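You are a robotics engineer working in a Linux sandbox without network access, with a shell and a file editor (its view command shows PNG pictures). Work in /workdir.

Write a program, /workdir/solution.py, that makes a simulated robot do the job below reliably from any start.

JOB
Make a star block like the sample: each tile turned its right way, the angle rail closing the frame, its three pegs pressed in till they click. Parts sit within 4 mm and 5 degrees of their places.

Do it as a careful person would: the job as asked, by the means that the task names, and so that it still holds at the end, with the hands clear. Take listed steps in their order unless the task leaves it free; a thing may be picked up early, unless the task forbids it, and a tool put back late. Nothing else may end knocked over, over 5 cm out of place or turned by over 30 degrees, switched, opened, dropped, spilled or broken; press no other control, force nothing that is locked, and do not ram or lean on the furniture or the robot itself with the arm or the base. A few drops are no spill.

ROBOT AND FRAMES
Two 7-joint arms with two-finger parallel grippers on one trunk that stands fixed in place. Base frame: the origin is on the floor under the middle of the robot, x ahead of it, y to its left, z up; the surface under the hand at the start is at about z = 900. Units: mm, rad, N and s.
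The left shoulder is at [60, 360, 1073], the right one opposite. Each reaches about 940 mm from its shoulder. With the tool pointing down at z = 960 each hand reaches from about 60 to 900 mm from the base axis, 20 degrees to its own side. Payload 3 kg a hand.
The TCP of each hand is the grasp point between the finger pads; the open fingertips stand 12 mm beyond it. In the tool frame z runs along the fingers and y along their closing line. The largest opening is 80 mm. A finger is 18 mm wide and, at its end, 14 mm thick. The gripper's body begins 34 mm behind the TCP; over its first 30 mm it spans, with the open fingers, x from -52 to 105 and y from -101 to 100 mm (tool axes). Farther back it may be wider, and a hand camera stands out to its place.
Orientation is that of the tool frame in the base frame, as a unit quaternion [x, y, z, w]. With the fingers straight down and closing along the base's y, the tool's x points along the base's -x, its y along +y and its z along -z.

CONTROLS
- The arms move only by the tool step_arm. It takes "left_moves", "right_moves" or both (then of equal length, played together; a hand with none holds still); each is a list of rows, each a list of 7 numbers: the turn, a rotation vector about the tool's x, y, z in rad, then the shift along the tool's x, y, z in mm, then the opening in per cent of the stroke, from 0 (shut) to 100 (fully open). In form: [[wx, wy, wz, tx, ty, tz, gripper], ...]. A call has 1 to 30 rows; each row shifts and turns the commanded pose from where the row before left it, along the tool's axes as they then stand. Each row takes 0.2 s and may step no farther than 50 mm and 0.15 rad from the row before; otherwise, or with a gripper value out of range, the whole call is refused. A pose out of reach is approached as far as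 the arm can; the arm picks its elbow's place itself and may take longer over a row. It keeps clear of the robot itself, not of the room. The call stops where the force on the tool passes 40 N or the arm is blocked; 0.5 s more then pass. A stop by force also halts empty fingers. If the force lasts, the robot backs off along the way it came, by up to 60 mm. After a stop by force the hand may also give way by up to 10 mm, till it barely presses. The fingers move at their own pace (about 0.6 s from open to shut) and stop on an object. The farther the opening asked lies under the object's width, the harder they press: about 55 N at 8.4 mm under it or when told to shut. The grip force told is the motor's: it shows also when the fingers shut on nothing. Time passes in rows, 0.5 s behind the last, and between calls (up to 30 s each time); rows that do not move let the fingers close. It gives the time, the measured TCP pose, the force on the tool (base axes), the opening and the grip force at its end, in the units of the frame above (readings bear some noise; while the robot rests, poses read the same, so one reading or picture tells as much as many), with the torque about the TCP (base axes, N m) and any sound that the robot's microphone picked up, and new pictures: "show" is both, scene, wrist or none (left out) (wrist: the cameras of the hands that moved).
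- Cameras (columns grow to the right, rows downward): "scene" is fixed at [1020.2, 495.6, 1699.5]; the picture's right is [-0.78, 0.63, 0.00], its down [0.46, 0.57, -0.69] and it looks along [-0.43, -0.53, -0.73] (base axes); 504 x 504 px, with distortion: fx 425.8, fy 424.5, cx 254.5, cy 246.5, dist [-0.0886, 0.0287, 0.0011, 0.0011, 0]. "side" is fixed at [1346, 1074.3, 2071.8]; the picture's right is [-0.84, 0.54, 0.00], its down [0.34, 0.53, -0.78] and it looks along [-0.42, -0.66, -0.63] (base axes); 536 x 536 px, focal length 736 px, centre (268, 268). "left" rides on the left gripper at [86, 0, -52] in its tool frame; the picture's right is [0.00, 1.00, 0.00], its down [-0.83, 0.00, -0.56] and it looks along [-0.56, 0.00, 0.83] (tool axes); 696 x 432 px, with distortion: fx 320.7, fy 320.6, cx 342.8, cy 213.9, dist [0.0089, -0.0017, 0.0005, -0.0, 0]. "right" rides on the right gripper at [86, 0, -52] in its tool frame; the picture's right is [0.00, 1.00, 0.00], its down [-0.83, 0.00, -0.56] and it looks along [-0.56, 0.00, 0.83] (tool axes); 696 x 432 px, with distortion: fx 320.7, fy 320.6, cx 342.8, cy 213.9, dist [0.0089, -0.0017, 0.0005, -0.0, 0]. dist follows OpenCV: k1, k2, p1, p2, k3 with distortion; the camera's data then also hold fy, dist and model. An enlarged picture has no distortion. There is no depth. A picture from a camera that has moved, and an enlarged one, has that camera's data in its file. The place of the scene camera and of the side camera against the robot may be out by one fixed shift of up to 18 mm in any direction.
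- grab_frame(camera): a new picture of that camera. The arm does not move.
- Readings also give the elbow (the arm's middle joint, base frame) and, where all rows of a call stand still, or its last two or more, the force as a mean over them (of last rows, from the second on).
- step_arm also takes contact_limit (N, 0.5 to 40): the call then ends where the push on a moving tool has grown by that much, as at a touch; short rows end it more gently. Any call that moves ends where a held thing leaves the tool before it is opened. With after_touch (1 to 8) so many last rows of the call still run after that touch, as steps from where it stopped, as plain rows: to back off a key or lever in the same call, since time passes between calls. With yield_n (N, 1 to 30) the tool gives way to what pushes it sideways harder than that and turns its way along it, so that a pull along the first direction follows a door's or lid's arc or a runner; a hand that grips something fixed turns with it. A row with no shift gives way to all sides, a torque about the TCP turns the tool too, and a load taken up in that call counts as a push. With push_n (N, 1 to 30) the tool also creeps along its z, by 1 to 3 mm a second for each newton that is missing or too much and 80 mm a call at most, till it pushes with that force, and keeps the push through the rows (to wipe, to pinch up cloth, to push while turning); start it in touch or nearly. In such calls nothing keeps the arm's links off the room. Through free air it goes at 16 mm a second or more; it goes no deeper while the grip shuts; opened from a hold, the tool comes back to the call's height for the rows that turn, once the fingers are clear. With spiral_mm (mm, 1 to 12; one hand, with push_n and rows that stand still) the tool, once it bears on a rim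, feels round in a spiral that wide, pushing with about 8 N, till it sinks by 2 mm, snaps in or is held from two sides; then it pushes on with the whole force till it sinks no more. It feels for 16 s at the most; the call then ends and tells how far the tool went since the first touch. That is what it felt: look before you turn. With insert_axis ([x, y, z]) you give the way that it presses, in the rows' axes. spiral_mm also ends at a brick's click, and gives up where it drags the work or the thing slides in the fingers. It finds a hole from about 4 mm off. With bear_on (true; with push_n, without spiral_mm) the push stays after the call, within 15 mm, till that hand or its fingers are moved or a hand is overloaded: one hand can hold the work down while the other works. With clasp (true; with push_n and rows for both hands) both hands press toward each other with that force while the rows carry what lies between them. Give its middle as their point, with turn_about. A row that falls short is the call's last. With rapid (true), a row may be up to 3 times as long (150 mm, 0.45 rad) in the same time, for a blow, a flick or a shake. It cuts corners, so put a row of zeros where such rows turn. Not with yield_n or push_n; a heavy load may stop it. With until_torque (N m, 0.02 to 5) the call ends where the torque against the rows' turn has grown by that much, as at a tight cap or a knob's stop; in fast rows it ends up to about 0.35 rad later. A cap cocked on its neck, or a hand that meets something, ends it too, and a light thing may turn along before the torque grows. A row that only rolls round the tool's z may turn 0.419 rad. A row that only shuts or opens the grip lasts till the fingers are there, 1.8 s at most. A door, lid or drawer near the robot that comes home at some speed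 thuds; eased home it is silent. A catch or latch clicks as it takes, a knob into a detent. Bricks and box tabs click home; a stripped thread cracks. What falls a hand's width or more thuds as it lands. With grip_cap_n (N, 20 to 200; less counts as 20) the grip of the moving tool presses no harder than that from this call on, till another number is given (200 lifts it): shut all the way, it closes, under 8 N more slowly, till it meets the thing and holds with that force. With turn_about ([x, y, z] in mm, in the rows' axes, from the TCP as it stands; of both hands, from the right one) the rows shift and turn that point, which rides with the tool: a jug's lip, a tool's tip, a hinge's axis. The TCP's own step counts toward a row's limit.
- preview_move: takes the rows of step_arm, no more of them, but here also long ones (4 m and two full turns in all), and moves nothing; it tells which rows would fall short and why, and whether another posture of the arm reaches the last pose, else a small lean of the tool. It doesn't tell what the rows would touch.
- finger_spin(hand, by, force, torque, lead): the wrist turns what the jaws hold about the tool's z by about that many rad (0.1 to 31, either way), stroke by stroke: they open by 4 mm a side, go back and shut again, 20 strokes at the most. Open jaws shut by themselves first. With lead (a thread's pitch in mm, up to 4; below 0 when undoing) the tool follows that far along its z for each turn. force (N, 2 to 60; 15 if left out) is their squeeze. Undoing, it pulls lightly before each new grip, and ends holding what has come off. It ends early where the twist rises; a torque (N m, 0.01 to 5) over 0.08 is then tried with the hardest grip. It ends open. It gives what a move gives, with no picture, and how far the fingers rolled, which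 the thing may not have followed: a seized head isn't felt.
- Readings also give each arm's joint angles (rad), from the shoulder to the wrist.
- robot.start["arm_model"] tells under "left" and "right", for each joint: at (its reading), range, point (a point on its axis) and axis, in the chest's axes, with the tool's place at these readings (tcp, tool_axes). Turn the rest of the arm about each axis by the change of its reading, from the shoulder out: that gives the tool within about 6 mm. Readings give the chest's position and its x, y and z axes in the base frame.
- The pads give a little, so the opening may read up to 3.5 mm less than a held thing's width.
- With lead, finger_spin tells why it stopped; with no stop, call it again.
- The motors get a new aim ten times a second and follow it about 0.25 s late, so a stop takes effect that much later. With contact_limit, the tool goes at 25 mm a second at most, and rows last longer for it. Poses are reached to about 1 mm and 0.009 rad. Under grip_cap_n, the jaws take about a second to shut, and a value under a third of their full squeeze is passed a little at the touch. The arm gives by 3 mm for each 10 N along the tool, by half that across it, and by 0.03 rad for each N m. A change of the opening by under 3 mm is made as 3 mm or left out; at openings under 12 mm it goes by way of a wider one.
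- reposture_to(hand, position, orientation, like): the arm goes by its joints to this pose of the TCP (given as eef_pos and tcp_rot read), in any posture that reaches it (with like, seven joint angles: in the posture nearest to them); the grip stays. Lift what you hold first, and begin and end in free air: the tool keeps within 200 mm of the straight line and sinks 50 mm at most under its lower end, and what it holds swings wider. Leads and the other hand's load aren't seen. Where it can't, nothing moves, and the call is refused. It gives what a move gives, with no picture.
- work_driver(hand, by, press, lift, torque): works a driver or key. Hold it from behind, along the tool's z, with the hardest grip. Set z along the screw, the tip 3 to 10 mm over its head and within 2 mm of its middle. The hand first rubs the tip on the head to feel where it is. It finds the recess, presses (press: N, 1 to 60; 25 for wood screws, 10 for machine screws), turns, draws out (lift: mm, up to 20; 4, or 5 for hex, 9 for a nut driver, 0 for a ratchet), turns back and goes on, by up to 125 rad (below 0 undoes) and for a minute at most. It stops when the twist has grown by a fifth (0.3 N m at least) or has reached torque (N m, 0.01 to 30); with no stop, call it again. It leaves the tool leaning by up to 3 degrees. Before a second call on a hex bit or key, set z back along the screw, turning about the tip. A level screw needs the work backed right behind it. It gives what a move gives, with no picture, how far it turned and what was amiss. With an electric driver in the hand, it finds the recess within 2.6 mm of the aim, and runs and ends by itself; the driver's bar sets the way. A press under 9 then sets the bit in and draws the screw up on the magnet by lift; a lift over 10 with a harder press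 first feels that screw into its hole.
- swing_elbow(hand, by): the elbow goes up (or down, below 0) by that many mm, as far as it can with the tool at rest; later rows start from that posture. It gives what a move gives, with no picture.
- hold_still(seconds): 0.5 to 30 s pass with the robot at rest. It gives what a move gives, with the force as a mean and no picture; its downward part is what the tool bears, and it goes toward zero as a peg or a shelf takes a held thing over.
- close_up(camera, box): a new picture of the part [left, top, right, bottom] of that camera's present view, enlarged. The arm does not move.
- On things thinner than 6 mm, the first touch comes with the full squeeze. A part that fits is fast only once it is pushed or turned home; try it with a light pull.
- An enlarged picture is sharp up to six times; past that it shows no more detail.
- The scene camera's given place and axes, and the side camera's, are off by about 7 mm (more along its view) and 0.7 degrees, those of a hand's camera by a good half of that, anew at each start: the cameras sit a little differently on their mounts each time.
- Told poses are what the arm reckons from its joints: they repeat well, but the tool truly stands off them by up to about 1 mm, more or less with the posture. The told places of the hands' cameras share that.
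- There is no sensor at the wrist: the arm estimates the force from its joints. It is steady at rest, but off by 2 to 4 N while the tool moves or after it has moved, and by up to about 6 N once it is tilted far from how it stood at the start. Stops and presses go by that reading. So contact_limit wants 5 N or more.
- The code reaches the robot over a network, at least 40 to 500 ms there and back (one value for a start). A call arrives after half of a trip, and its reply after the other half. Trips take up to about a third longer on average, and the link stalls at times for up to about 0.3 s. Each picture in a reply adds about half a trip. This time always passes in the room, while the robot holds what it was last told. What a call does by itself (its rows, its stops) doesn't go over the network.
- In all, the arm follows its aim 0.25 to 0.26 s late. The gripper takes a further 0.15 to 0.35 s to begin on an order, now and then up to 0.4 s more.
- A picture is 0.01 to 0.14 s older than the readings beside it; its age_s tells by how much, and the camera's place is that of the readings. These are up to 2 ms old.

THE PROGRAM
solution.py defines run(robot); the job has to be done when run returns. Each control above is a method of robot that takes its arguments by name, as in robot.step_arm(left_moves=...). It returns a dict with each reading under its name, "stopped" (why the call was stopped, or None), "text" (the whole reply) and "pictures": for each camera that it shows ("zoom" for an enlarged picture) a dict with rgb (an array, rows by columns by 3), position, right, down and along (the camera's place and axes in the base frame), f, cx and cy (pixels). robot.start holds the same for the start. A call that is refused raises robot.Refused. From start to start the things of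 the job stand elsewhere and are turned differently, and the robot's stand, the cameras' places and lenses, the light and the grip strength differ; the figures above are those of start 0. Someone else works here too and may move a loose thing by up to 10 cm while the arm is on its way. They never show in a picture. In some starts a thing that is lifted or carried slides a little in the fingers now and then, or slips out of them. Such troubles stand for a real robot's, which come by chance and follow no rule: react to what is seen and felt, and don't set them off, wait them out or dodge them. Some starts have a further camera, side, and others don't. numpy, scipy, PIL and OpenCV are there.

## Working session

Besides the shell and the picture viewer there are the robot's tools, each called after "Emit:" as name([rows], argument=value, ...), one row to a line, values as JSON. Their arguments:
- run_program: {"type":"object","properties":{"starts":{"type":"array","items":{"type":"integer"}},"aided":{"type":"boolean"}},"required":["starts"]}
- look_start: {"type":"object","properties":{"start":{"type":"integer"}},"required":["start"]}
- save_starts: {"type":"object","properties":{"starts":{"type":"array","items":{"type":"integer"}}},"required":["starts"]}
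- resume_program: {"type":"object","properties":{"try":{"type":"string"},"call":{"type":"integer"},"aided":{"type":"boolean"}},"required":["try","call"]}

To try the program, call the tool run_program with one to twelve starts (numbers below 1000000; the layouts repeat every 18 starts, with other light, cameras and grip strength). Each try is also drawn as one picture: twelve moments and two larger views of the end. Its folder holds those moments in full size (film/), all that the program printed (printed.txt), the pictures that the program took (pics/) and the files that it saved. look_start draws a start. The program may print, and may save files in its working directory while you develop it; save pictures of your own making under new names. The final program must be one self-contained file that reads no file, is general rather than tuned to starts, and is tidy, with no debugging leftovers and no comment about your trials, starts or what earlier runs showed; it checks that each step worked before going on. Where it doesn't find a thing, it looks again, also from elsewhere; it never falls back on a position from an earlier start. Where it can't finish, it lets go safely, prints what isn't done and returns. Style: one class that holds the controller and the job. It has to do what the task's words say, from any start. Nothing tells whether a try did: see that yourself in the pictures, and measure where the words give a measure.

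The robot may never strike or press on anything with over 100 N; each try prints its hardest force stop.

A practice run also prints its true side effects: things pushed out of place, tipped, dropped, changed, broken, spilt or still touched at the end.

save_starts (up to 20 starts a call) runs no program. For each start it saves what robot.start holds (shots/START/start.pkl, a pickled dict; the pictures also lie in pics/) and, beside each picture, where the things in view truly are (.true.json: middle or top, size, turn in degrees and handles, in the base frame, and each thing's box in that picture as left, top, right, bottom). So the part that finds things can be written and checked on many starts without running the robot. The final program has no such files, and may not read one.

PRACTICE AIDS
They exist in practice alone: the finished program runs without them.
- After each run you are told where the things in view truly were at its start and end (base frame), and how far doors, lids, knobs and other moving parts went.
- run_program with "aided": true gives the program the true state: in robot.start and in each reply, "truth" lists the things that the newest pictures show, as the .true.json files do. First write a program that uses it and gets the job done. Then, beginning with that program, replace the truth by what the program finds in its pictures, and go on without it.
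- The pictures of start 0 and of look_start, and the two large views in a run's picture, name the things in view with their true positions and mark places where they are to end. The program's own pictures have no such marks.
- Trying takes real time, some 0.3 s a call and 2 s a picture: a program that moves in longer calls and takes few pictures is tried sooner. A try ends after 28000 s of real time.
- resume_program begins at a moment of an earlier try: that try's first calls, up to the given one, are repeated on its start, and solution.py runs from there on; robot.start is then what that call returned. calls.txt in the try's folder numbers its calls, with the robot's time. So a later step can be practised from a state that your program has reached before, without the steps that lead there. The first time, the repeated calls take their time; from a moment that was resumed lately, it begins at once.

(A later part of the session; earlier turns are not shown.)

```bash
cd /workdir && cat src/head.py src/motion.py
```

```text
"""Lay a star block like the sample, close its frame with the angle rail and press in the pegs.

Lengths are in mm, angles in degrees. A pose is a 4 x 4 matrix in the base frame. A stance is a pose
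of a hand written as [x, y, z, yaw, pitch, roll], in which all angles are zero with the fingers down.
"""
import itertools
from types import SimpleNamespace

import cv2
import numpy as np
from scipy.ndimage import gaussian_filter1d, maximum_filter1d
from scipy.optimize import least_squares
from scipy.spatial.transform import Rotation

# The parts. Each has its frame on its underside, with z up; a peg has it on top of its head.
TABLE_Z, MAT_Z = 900.0, 903.0
TILE, TILE_H, TILE_PITCH = 40.0, 16.0, 40.3
BOARD, INNER, FLOOR_H = 99.15, 81.4, 14.0       # half widths; the fixed rails are at +x and +y
RAIL_W, RAIL_H, RAIL_LEG = 18.0, 14.0, 170.5    # from the corner hole, the legs run along +x and +y
RAIL_HOLES = np.array([[0.0, 0.0], [0.0, 151.4], [151.4, 0.0]])
RAIL_RUNS = np.array([[(1, 0, 0), (0, 1, 0)], [(0, 1, 0), (0, -1, 0)], [(1, 0, 0), (-1, 0, 0)]])   # on from each hole
RAIL_SEAT = -90.15                              # x and y of the corner hole on the board
HOLDER, HOLDER_H, PEG_SPACING = (18.0, 70.0), 22.0, 50.0
HEAD_R, HEAD_H, CHAMFER, SHAFT_R, SHAFT_H = 7.5, 14.4, 1.6, 3.8, 22.4
PEG_H, PEG_PROUD = HEAD_H + SHAFT_H, 17.5       # its length, and how far it stands out of its holder
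LEVELS = (MAT_Z, MAT_Z + FLOOR_H, MAT_Z + FLOOR_H + TILE_H)     # where a dropped thing may come to lie

# The hand, in the tool frame.
TIP, FINGER_W, FINGER_T, STROKE = 12.3, 18.0, 14.0, 80.0
CAMERA = np.array([[0, -0.829, -0.559, 86], [1, 0, 0, 0], [0, -0.559, 0.829, -52], [0, 0, 0, 1]])
FINGERS_DOWN = np.diag([-1.0, 1.0, -1.0, 1.0])
POSTURE = [0.3, 0.3, 0.0, 1.5, 0.0, 1.7, 0.3]   # joint angles with the elbow up
OVERHEAD = 965.0                                # the TCP's height at which a load clears all parts
LEANS = sorted([*range(-30, 31, 5), 33, 36, 39, 42], key=abs)


# ---------------------------------------------------------------- geometry

def frame(x=0.0, y=0.0, z=0.0, yaw=0.0, pitch=0.0, roll=0.0):
    pose = np.eye(4)
    pose[:3, :3] = Rotation.from_euler("ZYX", [yaw, pitch, roll], degrees=True).as_matrix()
    pose[:3, 3] = x, y, z
    return pose


def coords(pose):
    """The six numbers that frame() takes."""
    return np.r_[pose[:3, 3], Rotation.from_matrix(pose[:3, :3]).as_euler("ZYX", degrees=True)]


def inverse(pose):
    return np.linalg.inv(pose)


def place(pose, points):
    return np.asarray(points, float) @ pose[:3, :3].T + pose[:3, 3]


def distance(one, other):
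    """How far apart two poses lie, seen from above."""
    return np.linalg.norm(one[:2, 3] - other[:2, 3])


def slope(pose):
    """The angle between a pose's z and the vertical."""
    return np.degrees(np.arccos(np.clip(pose[2, 2], -1, 1)))


def shifted(pose, by):
    return frame(*by) @ pose


def heading_of(peg):
    """The direction in which a lying peg's tip points."""
    return np.degrees(np.arctan2(-peg[1, 2], -peg[0, 2]))


def upended(peg):
    return slope(peg) > 135


def listed(thing, things):
    return any(thing is other for other in things)


def wrap(angle, period=360.0):
    return (angle + period / 2) % period - period / 2


def tool_pose(stance):
    x, y, z, yaw, pitch, roll = stance
    return frame(x, y, z, yaw, pitch, -roll) @ FINGERS_DOWN


def stance_of(pose, near_yaw):
    x, y, z, yaw, pitch, roll = coords(pose @ FINGERS_DOWN)
    return np.array([x, y, z, near_yaw + wrap(yaw - near_yaw), pitch, -roll])


def raised(stance, by):
    return np.asarray(stance, float) + [0, 0, by, 0, 0, 0]


def segments(points, piece):
    """Cut a polyline into pieces of about that length, sparing its corners."""
    points, out = np.asarray(points, float), []
    for a, b in zip(points[:-1], points[1:]):
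        length = np.linalg.norm(b - a)
        cuts = np.linspace(1.0, length - 1.0, max(1, round(length / piece)) + 1)
        cuts = a + np.outer(cuts, (b - a) / length)
        out.append(np.stack([cuts[:-1], cuts[1:]], 1))
    return np.concatenate(out)


def outline(corners, z, piece):
    return segments([(x, y, z) for x, y in [*corners, corners[0]]], piece)


def circle(x, y, z, radius, sides=10):
    turn = np.linspace(0, 2 * np.pi, sides + 1)
    radius = radius / np.cos(0.8 * np.pi / sides)
    ring = np.c_[x + radius * np.cos(turn), y + radius * np.sin(turn), np.full(sides + 1, z)]
    return np.stack([ring[:-1], ring[1:]], 1)


def prism(corners, height, piece):
    posts = [segments([(x, y, 0), (x, y, height)], piece) for x, y in corners]
    return np.concatenate([outline(corners, height, piece), outline(corners, 0, piece), *posts])


def rectangle(x, y):
    return [(x, y), (-x, y), (-x, -y), (x, -y)]


def square(half, z=0.0):
    return np.array([(x, y, z) for x, y in rectangle(half, half)])


def shape(edges, boxes, top=None, top_z=0.0):
    """A part's look: its edges in short pieces, its body as boxes, and the outline to search for."""
    return SimpleNamespace(edges=np.concatenate(edges), boxes=np.array(boxes, float),
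                           top=top, top_z=top_z)


def tile_shape(halved):
    half = TILE / 2
    corners = rectangle(half, half)
    edges = [prism(corners, TILE_H, 7.5)]
    if halved:
        edges.append(segments([(-half, half, TILE_H), (half, -half, TILE_H)], 7.5))
    return shape(edges, [[(-half, -half, 0), (half, half, TILE_H)]], corners, TILE_H)


def board_shape():
    b, i, low, high = BOARD, INNER, FLOOR_H, FLOOR_H + RAIL_H
    floor = [(i, i), (-b, i), (-b, -b), (i, -b)]
    rails = [(b, b), (-b, b), (-b, i), (i, i), (i, -b), (b, -b)]
    edges = [outline(floor, low, 12), outline(rails, high, 12), outline(rectangle(b, b), 0, 12)]
    edges += [circle(x, y, low, 4.1, 8) for x, y in RAIL_HOLES + RAIL_SEAT]
    boxes = [[(-b, -b, 0), (b, b, low)], [(i, -b, 0), (b, b, high)], [(-b, i, 0), (b, b, high)]]
    return shape(edges, boxes, floor, low)


def rail_shape():
    w, leg = RAIL_W / 2, RAIL_LEG
    corners = [(-w, -w), (leg, -w), (leg, w), (w, w), (w, leg), (-w, leg)]
    edges = [prism(corners, RAIL_H, 12)] + [circle(x, y, RAIL_H, 4.5, 8) for x, y in RAIL_HOLES]
    boxes = [[(-w, -w, 0), (leg, w, RAIL_H)], [(-w, -w, 0), (w, leg, RAIL_H)]]
    return shape(edges, boxes, corners, RAIL_H)


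def holder_shape():
    x, y = HOLDER
    return shape([prism(rectangle(x, y), HOLDER_H, 9)], [[(-x, -y, 0), (x, y, HOLDER_H)]],
                 rectangle(x, y), HOLDER_H)


def peg_shape(eye):
    """A peg as it looks from this point in its own frame."""
    away, end = max(np.hypot(*eye[:2]), 2 * HEAD_R), 0.5 - PEG_H
    edges = [circle(0, 0, 0, HEAD_R - CHAMFER, 20)] if eye[2] > 0 else []
    for radius, top, bottom in ((HEAD_R, -CHAMFER, -HEAD_H), (SHAFT_R, -HEAD_H, end)):
        x = radius ** 2 / away
        y = np.sqrt(radius ** 2 - x ** 2)
        edges += [segments([(x, side * y, top), (x, side * y, bottom)], 3) for side in (1, -1)]
        for z in (top, bottom) if radius == HEAD_R else (bottom,):
            rim = circle(0, 0, z, radius, round(2.7 * radius))
            whole = eye[2] > away if z == top else eye[2] < z
            edges.append(rim[whole | (rim[:, :, 0].mean(1) > x)])
    r, s = 0.85 * HEAD_R, 0.85 * SHAFT_R
    boxes = [[(-r, -0.6 * r, -HEAD_H), (r, 0.6 * r, -CHAMFER)], [(-0.6 * r, -r, -HEAD_H), (0.6 * r, r, -CHAMFER)],
             [(-s, -s, end), (s, s, -HEAD_H)]]
    return shape([place(frame(yaw=np.degrees(np.arctan2(eye[1], eye[0]))), np.concatenate(edges))], boxes)


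def lying_peg_shape():
    """The outline of a peg on its side, with its tip toward +x."""
    half = [(0, HEAD_R), (HEAD_H, HEAD_R), (HEAD_H, SHAFT_R), (PEG_H, SHAFT_R)]
    corners = half + [(x, -y) for x, y in half[::-1]]
    return shape([outline(corners, 0, 4)], [], corners, 0.0)


PLAIN_TILE, HALVED_TILE = tile_shape(False), tile_shape(True)
BOARD_SHAPE, RAIL_SHAPE, HOLDER_SHAPE = board_shape(), rail_shape(), holder_shape()
PEG_SHAPE, LYING_PEG = peg_shape(np.array([100.0, 0, 0])), lying_peg_shape()
PEG_AT_REST = frame(-PEG_H / 2, 0, HEAD_R, 0, -89)
RAIL_HOME = frame(RAIL_SEAT, RAIL_SEAT, FLOOR_H)
HOLE_SHAPE = shape([circle(0, 0, 0, 4.5, 16)], [])


def solids(body, pose, margin=0.0):
    """A part's boxes as (base-to-part transform, low corner, high corner)."""
    back = inverse(pose)
    return [(back, low - margin, high + margin) for low, high in body.boxes]


def inside(points, boxes):
    """Whether any of the points lies in any of the solids."""
    return any(np.all((low < local) & (local < high), -1).any()
               for back, low, high in boxes for local in [place(back, points)])


def finger_boxes(width):
    boxes = []
    for side in (1, -1):
        pad = sorted([side * width / 2, side * (width / 2 + FINGER_T)])
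        shank = sorted([side * (width / 2 + 5), side * (width / 2 + 29)])
        boxes += [[(-FINGER_W / 2, pad[0], -10), (FINGER_W / 2, pad[1], TIP)],
                  [(-11, shank[0], -36), (11, shank[1], -10)]]
    return SimpleNamespace(boxes=np.array(boxes, float))


def hand_points(width):
    """Points on the hand's underside in the tool frame, and the room that each needs."""
    half = width / 2
    rungs = [(half, TIP), (half + FINGER_T / 2, TIP), (half + FINGER_T, TIP), (half + FINGER_T, -6),
             (half + 20, -14), (half + 29, -26)]
    fingers = [(x, side * y, z) for x in (-9, 0, 9) for side in (1, -1) for y, z in rungs]
    body = [*itertools.product((-22, 0, 22), np.linspace(-101, 101, 15), [-34]),
            *itertools.product((-30, 30), (-101, 101), (-60, -100)),
            *itertools.product((-52, -37), (-22, 0, 22), [-45]),
            *itertools.product((66, 86, 106), (-20, 0, 20), (-38, -70))]
    return np.array(fingers + body, float), np.repeat([1.0, 3.5], [len(fingers), len(body)])


def lowest(lean):
    """How far the fingertips of a leaning hand reach below the TCP."""
    return TIP * np.cos(np.radians(lean)) + FINGER_W / 2 * abs(np.sin(np.radians(lean)))

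# ---------------------------------------------------------------- controller and job

class StarBlock:
    def __init__(self, robot):
        self.robot, self.reading = robot, robot.start
        self.arms = {hand: self.describe_arm(hand) for hand in ("left", "right")}
        self.hand = None                # the hand at work; the other one is parked
        self.board = self.rail = self.holder = self.design = None
        self.fixtures = []              # solids that the hands keep away from
        self.tiles = []                 # loose tiles
        self.vacated = []               # places from which a tile was taken
        self.laid = {}                  # cell: the tile's pose on the board
        self.fallen = []                # pegs that lie about
        self.pinned = []                # the holes whose pegs are home
        self.clicks = 0                 # how many clicks were heard
        self.origin = None              # the stance and the opening of the last grasp
        self.lost = None                # the point near which a part has got away

    # ------------------------------------------------------------ arms

    def describe_arm(self, hand):
        model = self.reading["arm_model"][hand]
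        point, axis = np.array(model["point"]), np.array(model["axis"])
        flange = np.array(model["tcp"]) - point[5]
        back = abs(flange @ axis[6])
        lens = self.reading["pictures"][hand]
        twist = np.degrees(model["range"][6]) * (1 if hand == "left" else -1)
        return SimpleNamespace(
            shoulder=point[0] + self.reading["chest position"], back=back,
            aside=np.sqrt(flange @ flange - back ** 2), twist=(twist.min() + 14, twist.max() - 14),
            span=np.linalg.norm(point[3] - point[0]) + np.linalg.norm(point[5] - point[3]) - 7,
            aim=stance_of(self.tool(hand), 0.0), opening=STROKE, mount=np.eye(4), balance=np.ones(3),
            focal=lens["f"], centre=(lens["cx"], lens["cy"]), size=np.array(lens["rgb"].shape[1::-1]))

    def tool(self, hand):
        pose = np.eye(4)
        pose[:3, :3] = Rotation.from_quat(self.reading[hand + "_tcp_rot"]).as_matrix()
        pose[:3, 3] = self.reading[hand + "_eef_pos"]
        return pose

    def overreach(self, hand, stance):
        """By how much the wrist would be too far from the shoulder."""
        arm, pose = self.arms[hand], tool_pose(stance)
        line = pose[:3, 3] - arm.back * pose[:3, 2] - arm.shoulder
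        along = line @ pose[:3, 2]
        return np.hypot(along, np.sqrt(line @ line - along ** 2) - arm.aside) - arm.span

    def reachable(self, hand, stance):
        arm, pose = self.arms[hand], tool_pose(stance)
        line = pose[:2, 3] - arm.back * pose[:2, 2] - arm.shoulder[:2]
        twist = stance[3] - np.degrees(np.arctan2(line[1], line[0]))
        return (arm.twist[0] < twist < arm.twist[1] and np.linalg.norm(line) > 280
                and self.overreach(hand, stance) < 0)

    def stance_for(self, hand, pose):
        """The stance in which the arm reaches this pose of the tool, or None."""
        stance = stance_of(pose, np.mean(self.arms[hand].twist))
        for turns in (0, 360, -360):
            if self.reachable(hand, stance + [0, 0, 0, turns, 0, 0]):
                return stance + [0, 0, 0, turns, 0, 0]
        return None

    def within_reach(self, hand, stance):
        """The stance, drawn toward the shoulder as far as the arm needs."""
        stance = np.array(stance, float)
        inward = self.arms[hand].shoulder[:2] - stance[:2]
        while self.overreach(hand, stance) > 3:
            stance[:2] += 2 * inward / np.linalg.norm(inward)
        return stance

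    def send(self, hand, stances, **options):
        """Play one row for each stance. Returns why the arm stopped, or None."""
        arm = self.arms[hand]
        for first in range(0, len(stances), 30):
            rows, pose = [], tool_pose(arm.aim)
            for stance in stances[first:first + 30]:
                step, pose = inverse(pose) @ tool_pose(stance), tool_pose(stance)
                turn = Rotation.from_matrix(step[:3, :3]).as_rotvec()
                rows.append(np.r_[turn, step[:3, 3], arm.opening / STROKE * 100].tolist())
            self.reading = self.robot.step_arm(**{hand + "_moves": rows}, **options)
            self.clicks += any(sound in str(self.reading.get("heard")) for sound in ("snap", "click"))
            actual = stance_of(self.tool(hand), stance[3])
            miss = actual - stance
            astray = np.abs(miss).max() > 3
            if self.reading["stopped"] or (astray and "contact_limit" not in options):
                self.note('STOP', hand, (self.reading['stopped'] or '')[:70], stance, miss)  #DBG
                arm.aim = actual
                return self.reading["stopped"] or "the hand fell short"
            arm.aim = stance if astray else stance + 0.2 * miss
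        return None

    def move(self, hand, *waypoints, pace=45.0, opening=None, **options):
        """Go through the waypoints in straight lines, by at most pace mm a row."""
        arm = self.arms[hand]
        if opening is not None:
            arm.opening = float(np.clip(opening, 0, STROKE))
        stances, start = [], arm.aim
        for goal in waypoints:
            change = np.asarray(goal, float) - start
            turn = np.hypot(abs(change[3]) + 0.5 * abs(change[4]), np.hypot(*change[4:]))
            count = max(1, int(np.ceil(max(np.linalg.norm(change[:3]) / pace, turn / 8.0))))
            stances += [self.within_reach(hand, start + change * k / count) for k in range(1, count)]
            start = start + change
            stances += [start, start]
        return self.send(hand, stances, **options)

    def position(self, hand):
        return self.tool(hand)[:3, 3]

    def lift(self, hand, by):
        return self.move(hand, self.within_reach(hand, raised(self.arms[hand].aim, by)), pace=15)

    def grip(self, hand, opening):
        arm = self.arms[hand]
        arm.opening, aim = float(np.clip(opening, 0, STROKE)), arm.aim
        self.send(hand, [aim])
        arm.aim = arm.aim if self.reading["stopped"] else aim
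        return self.reading[hand + "_width"]

    def parts(self, *but):
        """The solids of everything that lies on and round the board, but for the parts at these poses."""
        bodies = [(PLAIN_TILE, tile.pose) for tile in self.tiles if tile.quality > SURE]
        bodies += [(BOARD_SHAPE, self.board), (RAIL_SHAPE, self.rail), (HOLDER_SHAPE, self.holder)]
        bodies += [(PEG_SHAPE, self.peg_pose(hole)) for hole in self.pinned]
        bodies = [(body, pose) for body, pose in bodies if not listed(pose, [None, *but])]
        return self.laid_solids() + [solid for body, pose in bodies for solid in solids(body, pose)]

    def laid_solids(self, *but):
        return [solid for cell, pose in self.laid.items() if cell not in but
                for solid in solids(PLAIN_TILE, self.board @ pose)]

    def clearance(self, stance, opening, *but):
        """The spare room of a hand that comes down to this stance."""
        points, needs = hand_points(opening)
        points = place(tool_pose(stance), points)
        gaps = points[:, 2] - TABLE_Z + 1
        for back, low, high in self.parts(*but) + self.fixtures:
            local = place(back, points)
            gaps = np.minimum(gaps, np.maximum((local - high).max(1), (low - local)[:, :2].max(1)))
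        return (gaps - needs).min()

    def travel(self, hand, goal, floor=OVERHEAD, **options):
        """Go to a stance, crossing no lower than floor and turning where there is room."""
        start, opening = self.arms[hand].aim, self.arms[hand].opening
        first, last = (self.within_reach(hand, raised(end, max(0, floor - end[2]))) for end in (start, goal))
        ways = [[first, last], [first, np.r_[last[:3], first[3:]], last],
                [first, np.r_[first[:3], last[3:]], last]]
        if self.board is not None:
            middle = place(self.board, [-100, -50, max(first[2], last[2]) - MAT_Z])
            ways.append([first, np.r_[middle, first[3:]], np.r_[middle, last[3:]], last])
        ways = [[self.within_reach(hand, stance) for stance in way] for way in ways]

        def room(way):
            return min(0.0, *(self.clearance(a + (b - a) * k / 10, opening)
                              for a, b in zip(way, way[1:]) for k in range(1, 10)))

        way = ways[0] if room(ways[0]) == 0 else max(ways, key=room)
        way = [b for a, b in zip([start, *way], [*way, goal]) if np.abs(b - a).max() > 0.5]
        return self.move(hand, *way, **options) if way else None

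    def unwind(self, hand):
        """Many moves wind the shoulder's joints up toward their limits: set them back in free air."""
        joints = self.reading[hand + "_joint angles"]
        if max(abs(joints[0] - POSTURE[0]), abs(joints[2])) > 1.3:
            self.note("unwind", hand, joints)  #DBG
            rest = np.array([620, 150 if hand == "left" else -150, 1160, 0, 0, 0.0])
            self.travel(hand, rest, floor=1080)
            turn = Rotation.from_matrix(tool_pose(rest)[:3, :3]).as_quat().tolist()
            self.reading = self.robot.reposture_to(hand=hand, position=rest[:3].tolist(), orientation=turn,
                                                   like=POSTURE)
            self.arms[hand].aim = stance_of(self.tool(hand), 0.0)

    def use(self, hand):
        """Make this the working hand and park the other one."""
        if hand != self.hand:
            self.park("left" if hand == "right" else "right")
            self.hand = hand
        self.unwind(hand)

    def park(self, hand):
        side = 1 if hand == "left" else -1
        aim = self.arms[hand].aim
        above = self.within_reach(hand, raised(aim, max(0, 1080 - aim[2])))
        self.move(hand, above, [450, side * 250, 1220, 0, 0, 0], [330, side * 520, 1250, 0, 0, 0])

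    # ------------------------------------------------------------ looking

    def look(self, hand, points=None):
        """A picture from the hand's camera; with points, enlarged to the part that holds them."""
        arm, tool, width = self.arms[hand], self.tool(hand), self.reading[hand + "_width"]
        if points is None:
            picture = self.robot.grab_frame(camera=hand)["pictures"][hand]
        else:
            local = place(inverse(tool @ arm.mount @ CAMERA), points)
            pixels = local[:, :2] / local[:, 2:] * arm.focal + arm.centre
            half = arm.size / 2 * np.clip((np.ptp(pixels, axis=0) / arm.size).max(), 1 / 6, 0.99)
            middle = np.clip((pixels.min(0) + pixels.max(0)) / 2, half, arm.size - half)
            box = np.r_[middle - half, middle + half].round().astype(int).tolist()
            picture = self.robot.close_up(camera=hand, box=box)["pictures"]["zoom"]
        self.keep(picture, tool, arm, width)  #DBG
        return make_view(picture, tool, arm.mount, arm.balance, width)

    def viewpoint(self, hand, point, away, yaw=None, pitch=0.0):
        """The stance nearest to that yaw and pitch from which the camera faces the point."""
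        yaw = self.arms[hand].aim[3] if yaw is None else yaw
        target = place(CAMERA, [0, -0.11 * away, away])
        options = itertools.product(np.arange(-300, 301, 10), np.arange(-30, 36, 5))
        for turn, lean in sorted(options, key=lambda o: abs(o[0]) / 4 + abs(o[1] - pitch)):
            stance = np.array([0, 0, 0, yaw + turn, lean, 0], float)
            stance[:3] = point - place(tool_pose(stance), target)
            if self.reachable(hand, stance) and self.clearance(stance, STROKE) > 5:
                return stance
        return None

    def inspect(self, hand, point, away, yaw=0.0, pitch=15.0, radius=None):
        """Look at a point from that far away, enlarging a square of the radius if one is given."""
        self.use(hand)
        stance = self.viewpoint(hand, point, away, yaw, pitch)
        if stance is not None:
            self.travel(hand, stance, opening=0)
        return self.look(hand, radius and point + square(radius))
```

```bash
cd /workdir && cat src/finders.py
```

```text
# ---------------------------------------------------------------- finding the parts

PALETTE = {"blue": (-0.21, -0.44), "cream": (0.07, 0.13), "red": (0.8, 0.05), "yellow": (0.22, 0.76),
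           "wood": (0.26, 0.45), "brown": (0.4, 0.32), "green": (-1.0, 0.35)}
KINDS = {"plain": ("cream", "cream"), "blue": ("blue", "cream"), "red": ("red", "yellow")}
LOOKS = {"cream": ["cream", "wood", "brown"], "blue": ["blue"], "red": ["red"], "yellow": ["yellow", "wood"]}
STOCK = {"plain": 4, "blue": 8, "red": 4}
SURE = 0.8      # the share of its edges that must show for a tile to be beyond doubt
CELLS = list(itertools.product(range(4), repeat=2))
TILE_CORNERS = square(TILE / 2, TILE_H)
TILE_RIM = outline(rectangle(TILE / 2 - 1, TILE / 2 - 1), 4, 6)[:, 0]
TILE_CORE = np.r_[square(TILE / 4, TILE_H / 2), [(0, 0, TILE_H / 2)]]
RAIL_CORE = np.array([(*np.roll([along, 0], k), RAIL_H / 2) for along in range(15, 140, 8) for k in (0, 1)])
FOOTPRINT = np.array(list(itertools.product(range(-30, 31, 10), range(-30, 31, 10), [8])))
BOARD_FACE = np.array(list(itertools.product(range(-90, 91, 20), range(-90, 91, 20), [FLOOR_H])))
SLOTS = [frame(0, k * PEG_SPACING, HOLDER_H + PEG_PROUD) for k in (-1, 0, 1)]
PEG_ROWS = np.array([[(0, share * radius, -depth) for share in np.linspace(-0.7, 0.7, 9)]
                     for radius, depths in ((HEAD_R, (4, 7, 10)), (SHAFT_R, (22, 27, 32))) for depth in depths])
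QUARTERS = np.array([place(frame(yaw=turn), [(8, 0, TILE_H), (12, 0, TILE_H), (15, 8, TILE_H),
                                             (15, 0, TILE_H), (15, -8, TILE_H)])
                     for turn in (0, 90, 180, 270)])


def colour_names(colours):
    gaps = np.linalg.norm(chroma(colours)[..., None, :] - np.array(list(PALETTE.values())), axis=-1)
    return np.array(list(PALETTE))[gaps.argmin(-1)]


def quarter_colours(view, pose):
    """The names of the colours in a tile's quarters. Glare greys blue, which then shows only against the cream."""
    colours = sample(view.image, project(view, place(pose, QUARTERS)))
    names, warmth, light = colour_names(colours), chroma(colours).sum(-1), colours.sum(-1)
    lit = np.argmax(np.median(light, 1))
    dull = (warmth < np.median(warmth[lit]) - 0.1) & (light < 0.8 * np.median(light[lit]))
    return np.where(dull & (names == "cream") & (np.mean(names[lit] == "cream") > 0.5), "blue", names)


def cell_pose(cell, turn=0.0):
    """A tile's place on the board; cells count from the corner of the fixed rails."""
    x, y = INNER - TILE_PITCH * (np.array(cell) + 0.5)
    return frame(x, y, FLOOR_H, turn)


def body_of(kind):
    return PLAIN_TILE if kind == "plain" else HALVED_TILE


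def decode(names, seen=True, agreement=0.7):
    """A tile's kind, or None, from the colours in its quarters, and the turn of its dark half."""
    seen, best = np.broadcast_to(seen, names.shape), (agreement, None, 0)
    for (kind, halves), k in itertools.product(KINDS.items(), range(4)):
        shares = [np.isin(names[rows], LOOKS[colour])[seen[rows]].sum() / max(seen[rows].sum(), 3)
                  for colour, rows in zip(halves, np.roll(range(4), -k).reshape(2, 2))]
        if min(shares) > best[0] + 1e-6:
            best = min(shares), kind, 0 if kind == "plain" else 90 * k
    return best[1:]


def read_tile(view, pose, blinds=(), agreement=0.55):
    """The kind of the tile at this pose, or None, and the pose turned to match its colours."""
    kind, turn = decode(quarter_colours(view, pose), in_sight(view, place(pose, QUARTERS), blinds), agreement)
    return kind, pose @ frame(yaw=turn)


def on_level(view, pose, z):
    """The level tile standing at height z whose top lies on the same line of sight."""
    top = place(pose, [0, 0, TILE_H])
    top = view.eye + (top - view.eye) * (view.eye[2] - z - TILE_H) / (view.eye[2] - top[2])
    return frame(top[0], top[1], z, coords(pose)[3])


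def mat_share(view, points):
    """At how many of the points the picture shows the green mat."""
    return np.mean(colour_names(colours_at(view, points)) == "green")


def ground_under(view, pose, radius):
    """The height of the mat or of the table, whichever shows round this place."""
    return MAT_Z if mat_share(view, place(pose, circle(0, 0, 0, radius, 24)[:, 0])) > 0.3 else TABLE_Z


def fit_tile(view, kind, guess, blinds, tilt=0.0):
    """The tile of this kind whose outline shows about at the guessed pose, or None."""
    found = fit(view, body_of(kind), guess, [3, 3, tilt / 3, 6, tilt, tilt], blinds)
    if found.count < 14 or found.quality < 0.62:
        return None
    rim = found.points[np.isin(found.points[:, 2], (0, TILE_H))]
    sides = [np.sum(sign * rim[:, axis] == TILE / 2) for axis in (0, 1) for sign in (1, -1)]
    return SimpleNamespace(kind=kind, pose=found.pose, quality=found.quality) if sorted(sides)[1] > 1 else None


def measure_tile(view, guess, blinds, tilt=0.0):
    """The tile that lies about at the guessed pose, told by its colours, or None."""
    kind, pose = read_tile(view, guess, blinds)
    if kind is None or not in_frame(view, place(pose, TILE_CORNERS), 6).all():
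        return None
    tile = fit_tile(view, kind, pose, blinds, tilt)
    if tile is None or read_tile(view, tile.pose, blinds, 0.7)[0] != kind:
        return None
    if kind == "plain":
        names = quarter_colours(view, tile.pose)
        tile.quality -= 0.15 * np.isin(names, ["wood", "brown"]).mean() + 3 * np.isin(names, ["blue", "red"]).mean()
    return tile if tile.quality > 0.62 else None


def recognise_tile(view, tile, blinds):
    """A known tile whose colours can't be read in this view, measured by its outline alone, or None."""
    found = fit_tile(view, tile.kind, tile.pose, blinds)
    return found if found and found.quality > 0.9 and read_tile(view, found.pose, blinds)[0] is None else None


def measure_stray(view, guess, blinds):
    """The tile about at the guessed pose, at whatever height and slope it lies, or None."""
    x, y, z = place(inverse(guess), view.eye) - [0, 0, TILE_H]
    sight = frame(0, 0, TILE_H, np.degrees(np.arctan2(y, x)), np.degrees(np.arctan2(np.hypot(x, y), z)))
    rough = fit(view, PLAIN_TILE, guess, [2, 2, 18, 4, 8, 8], blinds, sight)
    if rough.quality > 0.45:
        rough = fit(view, PLAIN_TILE, rough.pose, [1.5, 1.5, 10, 3, 8, 8], blinds, sight)
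    tile = measure_tile(view, rough.pose, blinds, 6) if rough.quality > 0.55 else None
    if tile is None:
        return None
    if slope(tile.pose) > 9:
        tile.quality -= 0.1     # with more freedom, a chance fit is likelier
        return tile
    level = min(ground_under(view, tile.pose, 34), *LEVELS[1:], key=lambda z: abs(z - tile.pose[2, 3]))
    return measure_tile(view, on_level(view, tile.pose, level), blinds)


def measure_hold(view, body, hold):
    """How far the part in the hand has slid from this hold, as a pose in the tool frame, or None."""
    def attempt(x, z, pitch, reach):
        guess = view.tool @ frame(x, 0, z, 0, pitch) @ inverse(hold)
        return fit(view, body, guess, reach, about=hold)

    found = attempt(0, 0, 0, [2, 2, 2, 0, 1.5, 0])
    if found.quality < 0.85:
        slides = itertools.product((0, -4, 4, -8, 8), (0, 4, 8), (0, -6, 6, -12, 12, -18, 18))
        other = max((attempt(*slide, [2.5, 1.5, 2.5, 0, 3.5, 0]) for slide in slides), key=lambda f: f.quality)
        found = other if other.quality > found.quality + 0.1 else found
    measure_hold.last = found.quality, found.count, coords(inverse(view.tool) @ found.pose @ hold)  #DBG
    return inverse(view.tool) @ found.pose @ hold if found.quality > 0.6 else None


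def find_tiles(view, centre, radius, known=(), blinds=()):
    """The tiles that lie on the table or the mat round the centre; known poses are tried first."""
    plan = plan_view(view, frame(*centre[:2], (TABLE_Z + MAT_Z) / 2 + TILE_H), radius)
    tiles = []
    for guess in [*known, *search(plan, PLAIN_TILE, 90, 400)]:
        if all(distance(guess, tile.pose) > 8 for tile in tiles) and read_tile(view, guess, blinds)[0]:
            guess = on_level(view, guess, ground_under(view, guess, 34))
            tiles += filter(None, [measure_tile(view, guess, blinds)])
    return sift(tiles)


def sift(parts, room=0.85 * TILE):
    """Of parts that would overlap, the best seen."""
    kept = []
    for part in sorted(parts, key=lambda part: -part.quality):
        if all(distance(part.pose, other.pose) > room for other in kept):
            kept.append(part)
    return kept


def find_board(view, centre):
    """The board's pose in a wide view, or None."""
    hub = frame(*np.mean(BOARD_SHAPE.top, 0))
    strip = np.linspace(-70, 50, 9)
    best = None
    for pose in search(plan_view(view, frame(*centre[:2], MAT_Z + FLOOR_H), 450, 2.0), BOARD_SHAPE, 90, 5):
        for turn in (0, 90, 180, 270):
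            guess = pose @ hub @ frame(yaw=turn) @ inverse(hub)
            light, dark = ([np.median(colours_at(view, place(guess, points))) for points in
                            ([(at, s, z) for s in strip], [(s, at, z) for s in strip])]
                           for at, z in ((RAIL_SEAT, FLOOR_H), (-RAIL_SEAT, FLOOR_H + RAIL_H)))
            if min(light) > 1.15 * max(dark) and mat_share(view, place(guess, BOARD_FACE)) < 0.06:
                found = fit(view, BOARD_SHAPE, guess, [6, 6, 10, 2, 0, 0])
                if found.quality > 0.55 and (best is None or found.count > best.count):
                    best = found
    return None if best is None else frame(*best.pose[:2, 3], MAT_Z, coords(best.pose)[3])


def read_sample(view):
    """The sample's design as {cell: (kind, turn)} and the pose of its face, or None.

    Its red and yellow middle is the anchor, and its four quarters are read together.
    """
    warm = chroma(cv2.GaussianBlur(view.image, (0, 0), 1.0)).sum(-1) > 0.6
    warm = cv2.morphologyEx(warm.astype(np.uint8), cv2.MORPH_OPEN, np.ones((5, 5)))
    blobs = cv2.findContours(warm, cv2.RETR_LIST, cv2.CHAIN_APPROX_NONE)[0]
    anchor = np.float32(square(TILE_PITCH))
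    middles = {cell: TILE_PITCH * (1.5 - np.array(cell)) for cell in CELLS}
    for blob in sorted(blobs, key=cv2.contourArea, reverse=True)[:30]:
        hull = cv2.convexHull(blob)
        corners = cv2.approxPolyDP(hull, 0.05 * cv2.arcLength(hull, True), True).astype(np.float32)
        if len(corners) != 4 or cv2.contourArea(corners) < 600:
            continue
        if cv2.contourArea(corners, oriented=True) > 0:
            corners = corners[::-1].copy()
        warp = cv2.getPerspectiveTransform(anchor[:, :2].copy(), corners)
        design = {}
        for cell in CELLS:
            points = np.concatenate([place(frame(yaw=turn) @ frame(*middles[cell]), QUARTERS)
                                     for turn in (0, 90, 180, 270)], 1)[..., :2]
            pixels = cv2.perspectiveTransform(points, warp)
            design[cell] = decode(colour_names(sample(view.image, pixels)))
        kinds = [kind for kind, _ in design.values()]
        if any(kinds.count(kind) != count for kind, count in STOCK.items()):
            continue
        edges = np.concatenate([place(frame(*middles[cell], -TILE_H, turn), body_of(kind).edges)
                                for cell, (kind, turn) in design.items()])
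        face = shape([edges[np.abs(edges[:, :, 2]).max(1) < 0.1]], [])
        rays = (corners[:, 0] - view.centre) / view.focal
        _, turns, shifts, _ = cv2.solvePnPGeneric(anchor, rays, np.eye(3), None, flags=cv2.SOLVEPNP_IPPE)
        fits = []
        for turn, shift in zip(turns, shifts):
            pose = frame(*shift[:, 0])
            pose[:3, :3] = cv2.Rodrigues(turn)[0]
            rough = fit(view, face, view.camera @ pose, [2, 2, 25, 2, 12, 12])
            fits.append(fit(view, face, rough.pose, [1, 1, 10, 1, 8, 8]))
        best = max(fits, key=lambda found: found.quality)
        if best.quality > 0.5:
            return design, best.pose
    return None


def find_strays(view, centre, radius, blinds, leaning):
    """The tiles round the centre that lie flat at any height or else those that lean on something."""
    if leaning:
        strips = [frame(*centre[:2], LEVELS[1] + TILE_H + 3, yaw) @ frame(x, pitch=tilt)
                  for yaw in range(0, 360, 45) for tilt, spacing in ((22, 50), (42, 30))
                  for x in np.arange(25 - radius, radius - 10, spacing)]
        plans = [(plan_view(view, strip, (56, radius)), 4) for strip in strips]
    else:
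        plans = [(plan_view(view, frame(*centre[:2], level + TILE_H), radius), 40) for level in LEVELS]
    tiles = []
    for plan, limit in plans:
        for guess in search(plan, PLAIN_TILE, 90, limit):
            middle = project(view, place(guess, [0, 0, TILE_H]))
            known = any(np.linalg.norm(middle - project(view, place(tile.pose, [0, 0, TILE_H]))) < 6
                        for tile in tiles if tile.quality > SURE)
            if not known and read_tile(view, guess, blinds)[0]:
                tiles += filter(None, [measure_stray(view, guess, blinds)])
    return tiles


def could_be_rail(view, pose, blinds):
    """Whether a rail has room at this pose and its wood, which is redder than the board's, shows there."""
    top = place(pose, RAIL_CORE + [0, 0, RAIL_H / 2])
    warm, yellow = chroma(colours_at(view, top)).T
    brown = (warm > 0.1) & (np.abs(warm - yellow - 0.13) < 0.18)
    seen = in_sight(view, top, blinds)
    return seen.mean() > 0.5 and brown[seen].mean() > 0.7 and not inside(place(pose, RAIL_CORE), blinds)


def measure_rail(view, guess, blinds, tilt=0.0):
    """The fit of the rail about at the guessed pose, or None."""
    middle = frame(RAIL_LEG / 4, RAIL_LEG / 4, RAIL_H)
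    found = fit(view, RAIL_SHAPE, guess, [4, 4, 2 * tilt, 2, tilt, tilt], blinds, middle)
    if tilt:
        found = fit(view, RAIL_SHAPE, found.pose, [2, 2, tilt, 1, tilt / 2, tilt / 2], blinds, middle)
    return found if found.quality > 0.7 and found.count > 40 and could_be_rail(view, found.pose, blinds) else None


def find_rail(view, centre, radius, blinds, known=(), dropped=False):
    """The pose of the angle rail, or None. It lies on the mat unless it was dropped."""
    guesses, planes = list(known), [frame(*centre[:2], level + RAIL_H) for level in LEVELS]
    planes += [frame(*centre[:2], level + RAIL_H + 8, yaw, 10) for level in LEVELS[:2] for yaw in range(0, 360, 45)]
    for plane in planes if dropped else planes[:1]:
        poses = search(plan_view(view, plane, radius), RAIL_SHAPE, 360, 100)
        guesses += [pose for pose in poses if could_be_rail(view, pose, blinds)][:3 if dropped else 10]
    fits = [measure_rail(view, guess, blinds) for guess in guesses if slope(guess) < 0.1]
    fits += [measure_rail(view, guess, blinds, 5) for guess in guesses if dropped]
    best = max(filter(None, fits), key=lambda f: f.count * (f.quality + 0.1 * (slope(f.pose) < 0.1)), default=None)
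    return best and best.pose


def find_holder(view, centre, radius, pegs, known=()):
    """The pose of the block that holds so many pegs, or None. At a known pose it may be empty."""
    def stocked(pose, share):
        return sum(brass_share(view, pose @ slot) > share for slot in SLOTS) >= max(pegs, 1)

    plan = plan_view(view, frame(*centre[:2], TABLE_Z + HOLDER_H), radius)
    guesses = [guess for guess in search(plan, HOLDER_SHAPE, 180, 150) if stocked(guess, 0.3)]
    fits = [fit(view, HOLDER_SHAPE, guess, [4, 4, 0, 3, 0, 0]) for guess in guesses]
    fits = [found for found in fits if stocked(found.pose, 0.7)]
    fits += [fit(view, HOLDER_SHAPE, guess, [4, 4, 0, 3, 0, 0]) for guess in known]
    best = max(fits, key=lambda found: found.quality, default=None)
    return best.pose if best and best.quality > 0.7 and best.count > 25 else None


def is_brass(view, points, greenest=0.0):
    warm, yellow = np.moveaxis(chroma(sample(view.image, project(view, points))), -1, 0)
    return (warm > greenest) & (yellow > 0.6)


def brass_share(view, pose):
    """How much of the head of a peg at this pose has the colour of brass."""
    spots = [(x, y, z) for x, y in rectangle(1.5, 1.5) for z in np.arange(-2, -HEAD_H, -2.5)]
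    return is_brass(view, place(pose, [spots])).mean()


def lustre(view, pose):
    """How much of a fallen peg is brass, which may mirror the mat, and how its brightness varies across it."""
    x, y, _ = place(inverse(pose), view.eye)
    rows = place(pose @ frame(yaw=np.degrees(np.arctan2(y, x))), PEG_ROWS)
    light = np.log(sample(view.image, project(view, rows)).sum(-1) + 24)
    return is_brass(view, rows, -0.6).mean(), np.median(np.ptp(light, axis=1))


def fit_peg(view, guess, reach, blinds):
    found = fit(view, peg_shape(place(inverse(guess), view.eye)), guess, reach, blinds)
    return fit(view, peg_shape(place(inverse(found.pose), view.eye)), found.pose, np.minimum(reach, 1), blinds)


def measure_peg(view, guess, reach, blinds):
    """The peg that stands in a hole within reach of the guessed pose, or None."""
    found = fit_peg(view, guess, [reach, reach, 0, 0, 0, 0], blinds)
    measure_peg.last = found.quality, found.count, brass_share(view, found.pose)  #DBG
    return found if found.quality > 0.55 and found.count >= 20 and brass_share(view, found.pose) > 0.55 else None


def measure_fallen_peg(view, guess, blinds):
    """The peg that lies on its side or stands on its head about at the guessed pose, or None."""
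    found = fit_peg(view, guess, [4, 4, 0, 0, 0, 0] if upended(guess) else [0, 4, 4, 0, 5, 8], blinds)
    brass, gloss = lustre(view, found.pose)
    measure_peg.last = found.quality, found.count, brass, gloss  #DBG
    if found.quality < 0.5 or found.count < 20 or brass < 0.5 or gloss < 0.3:
        return None
    return SimpleNamespace(pose=found.pose, quality=found.quality * min(1, brass + 0.3) * min(1, gloss + 0.4))


def measure_held_peg(view, hold, level):
    """The pose of a held peg whose tip touches this level."""
    view, peg = SimpleNamespace(**{**vars(view), "fingers": []}), view.tool @ inverse(hold)
    peg[2, 3] += level - place(peg, [0, 0, -PEG_H])[2]
    tip = frame(0, 0, -PEG_H, coords(hold @ FINGERS_DOWN)[3])
    guesses = [peg @ tip @ frame(x, pitch=pitch) @ inverse(tip) for x in (0, -4, 4) for pitch in (0, -7, 7)]
    found = best_fit(view, peg_shape(place(inverse(peg), view.eye)), guesses, [2.5, 1.5, 0, 0, 3.5, 1.5],
                     about=tip, bias=0.12)
    measure_held_peg.last = found.quality, coords(inverse(view.tool @ inverse(hold) @ tip) @ found.pose @ tip)  #DBG
    return found.pose if found.quality > 0.55 else peg


def upended_guesses(view, centre, radius, level):
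    """Poses at which a peg on its head would show as brass with none beside its shaft."""
    steps = np.arange(-radius, radius, 2.5)
    feet = place(frame(*centre[:2], level), list(itertools.product(steps, steps, [0])))
    across = np.cross(view.eye - feet, [0, 0, 1])
    across /= np.linalg.norm(across, axis=1, keepdims=True) + 1e-9
    shares = [is_brass(view, (feet + side * across)[:, None] + np.outer(heights, [0, 0, 1]), -0.6).mean(1)
              for side, heights in ((0, range(4, 37, 4)), (-5, (6, 12)), (5, (6, 12)), (-9, (28, 36)), (9, (28, 36)))]
    score = np.array([2, 0.5, 0.5, -0.5, -0.5]) @ shares * in_sight(view, feet)
    spots = [SimpleNamespace(pose=frame(*feet[k], 0, 180), quality=score[k]) for k in np.argsort(-score)[:100]]
    return [spot.pose for spot in sift(spots, 5) if spot.quality > 1.9][:12]


def find_fallen_pegs(view, centre, radius, level, blinds):
    """The pegs that lie on their sides or stand on their heads at this height."""
    plan = plan_view(view, frame(*centre[:2], level + HEAD_R), radius, 1.0)
    guesses = [guess @ frame(pitch=-89) for guess in search(plan, LYING_PEG, 360, 300)]
    guesses = [guess for guess in guesses if lustre(view, guess)[0] > 0.35]
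    guesses += upended_guesses(view, centre, radius, level)
    pegs = sift(filter(None, (measure_fallen_peg(view, guess, blinds) for guess in guesses)), HEAD_H)
    guesses = [peg.pose @ frame(z=along, roll=turn) for peg in pegs[:3] if not upended(peg.pose)
               for along in (-14, -7, 0, 7, 14) for turn in (-8, 0, 8)]
    return sift([*pegs, *filter(None, (measure_fallen_peg(view, guess, blinds) for guess in guesses))], HEAD_H)
```

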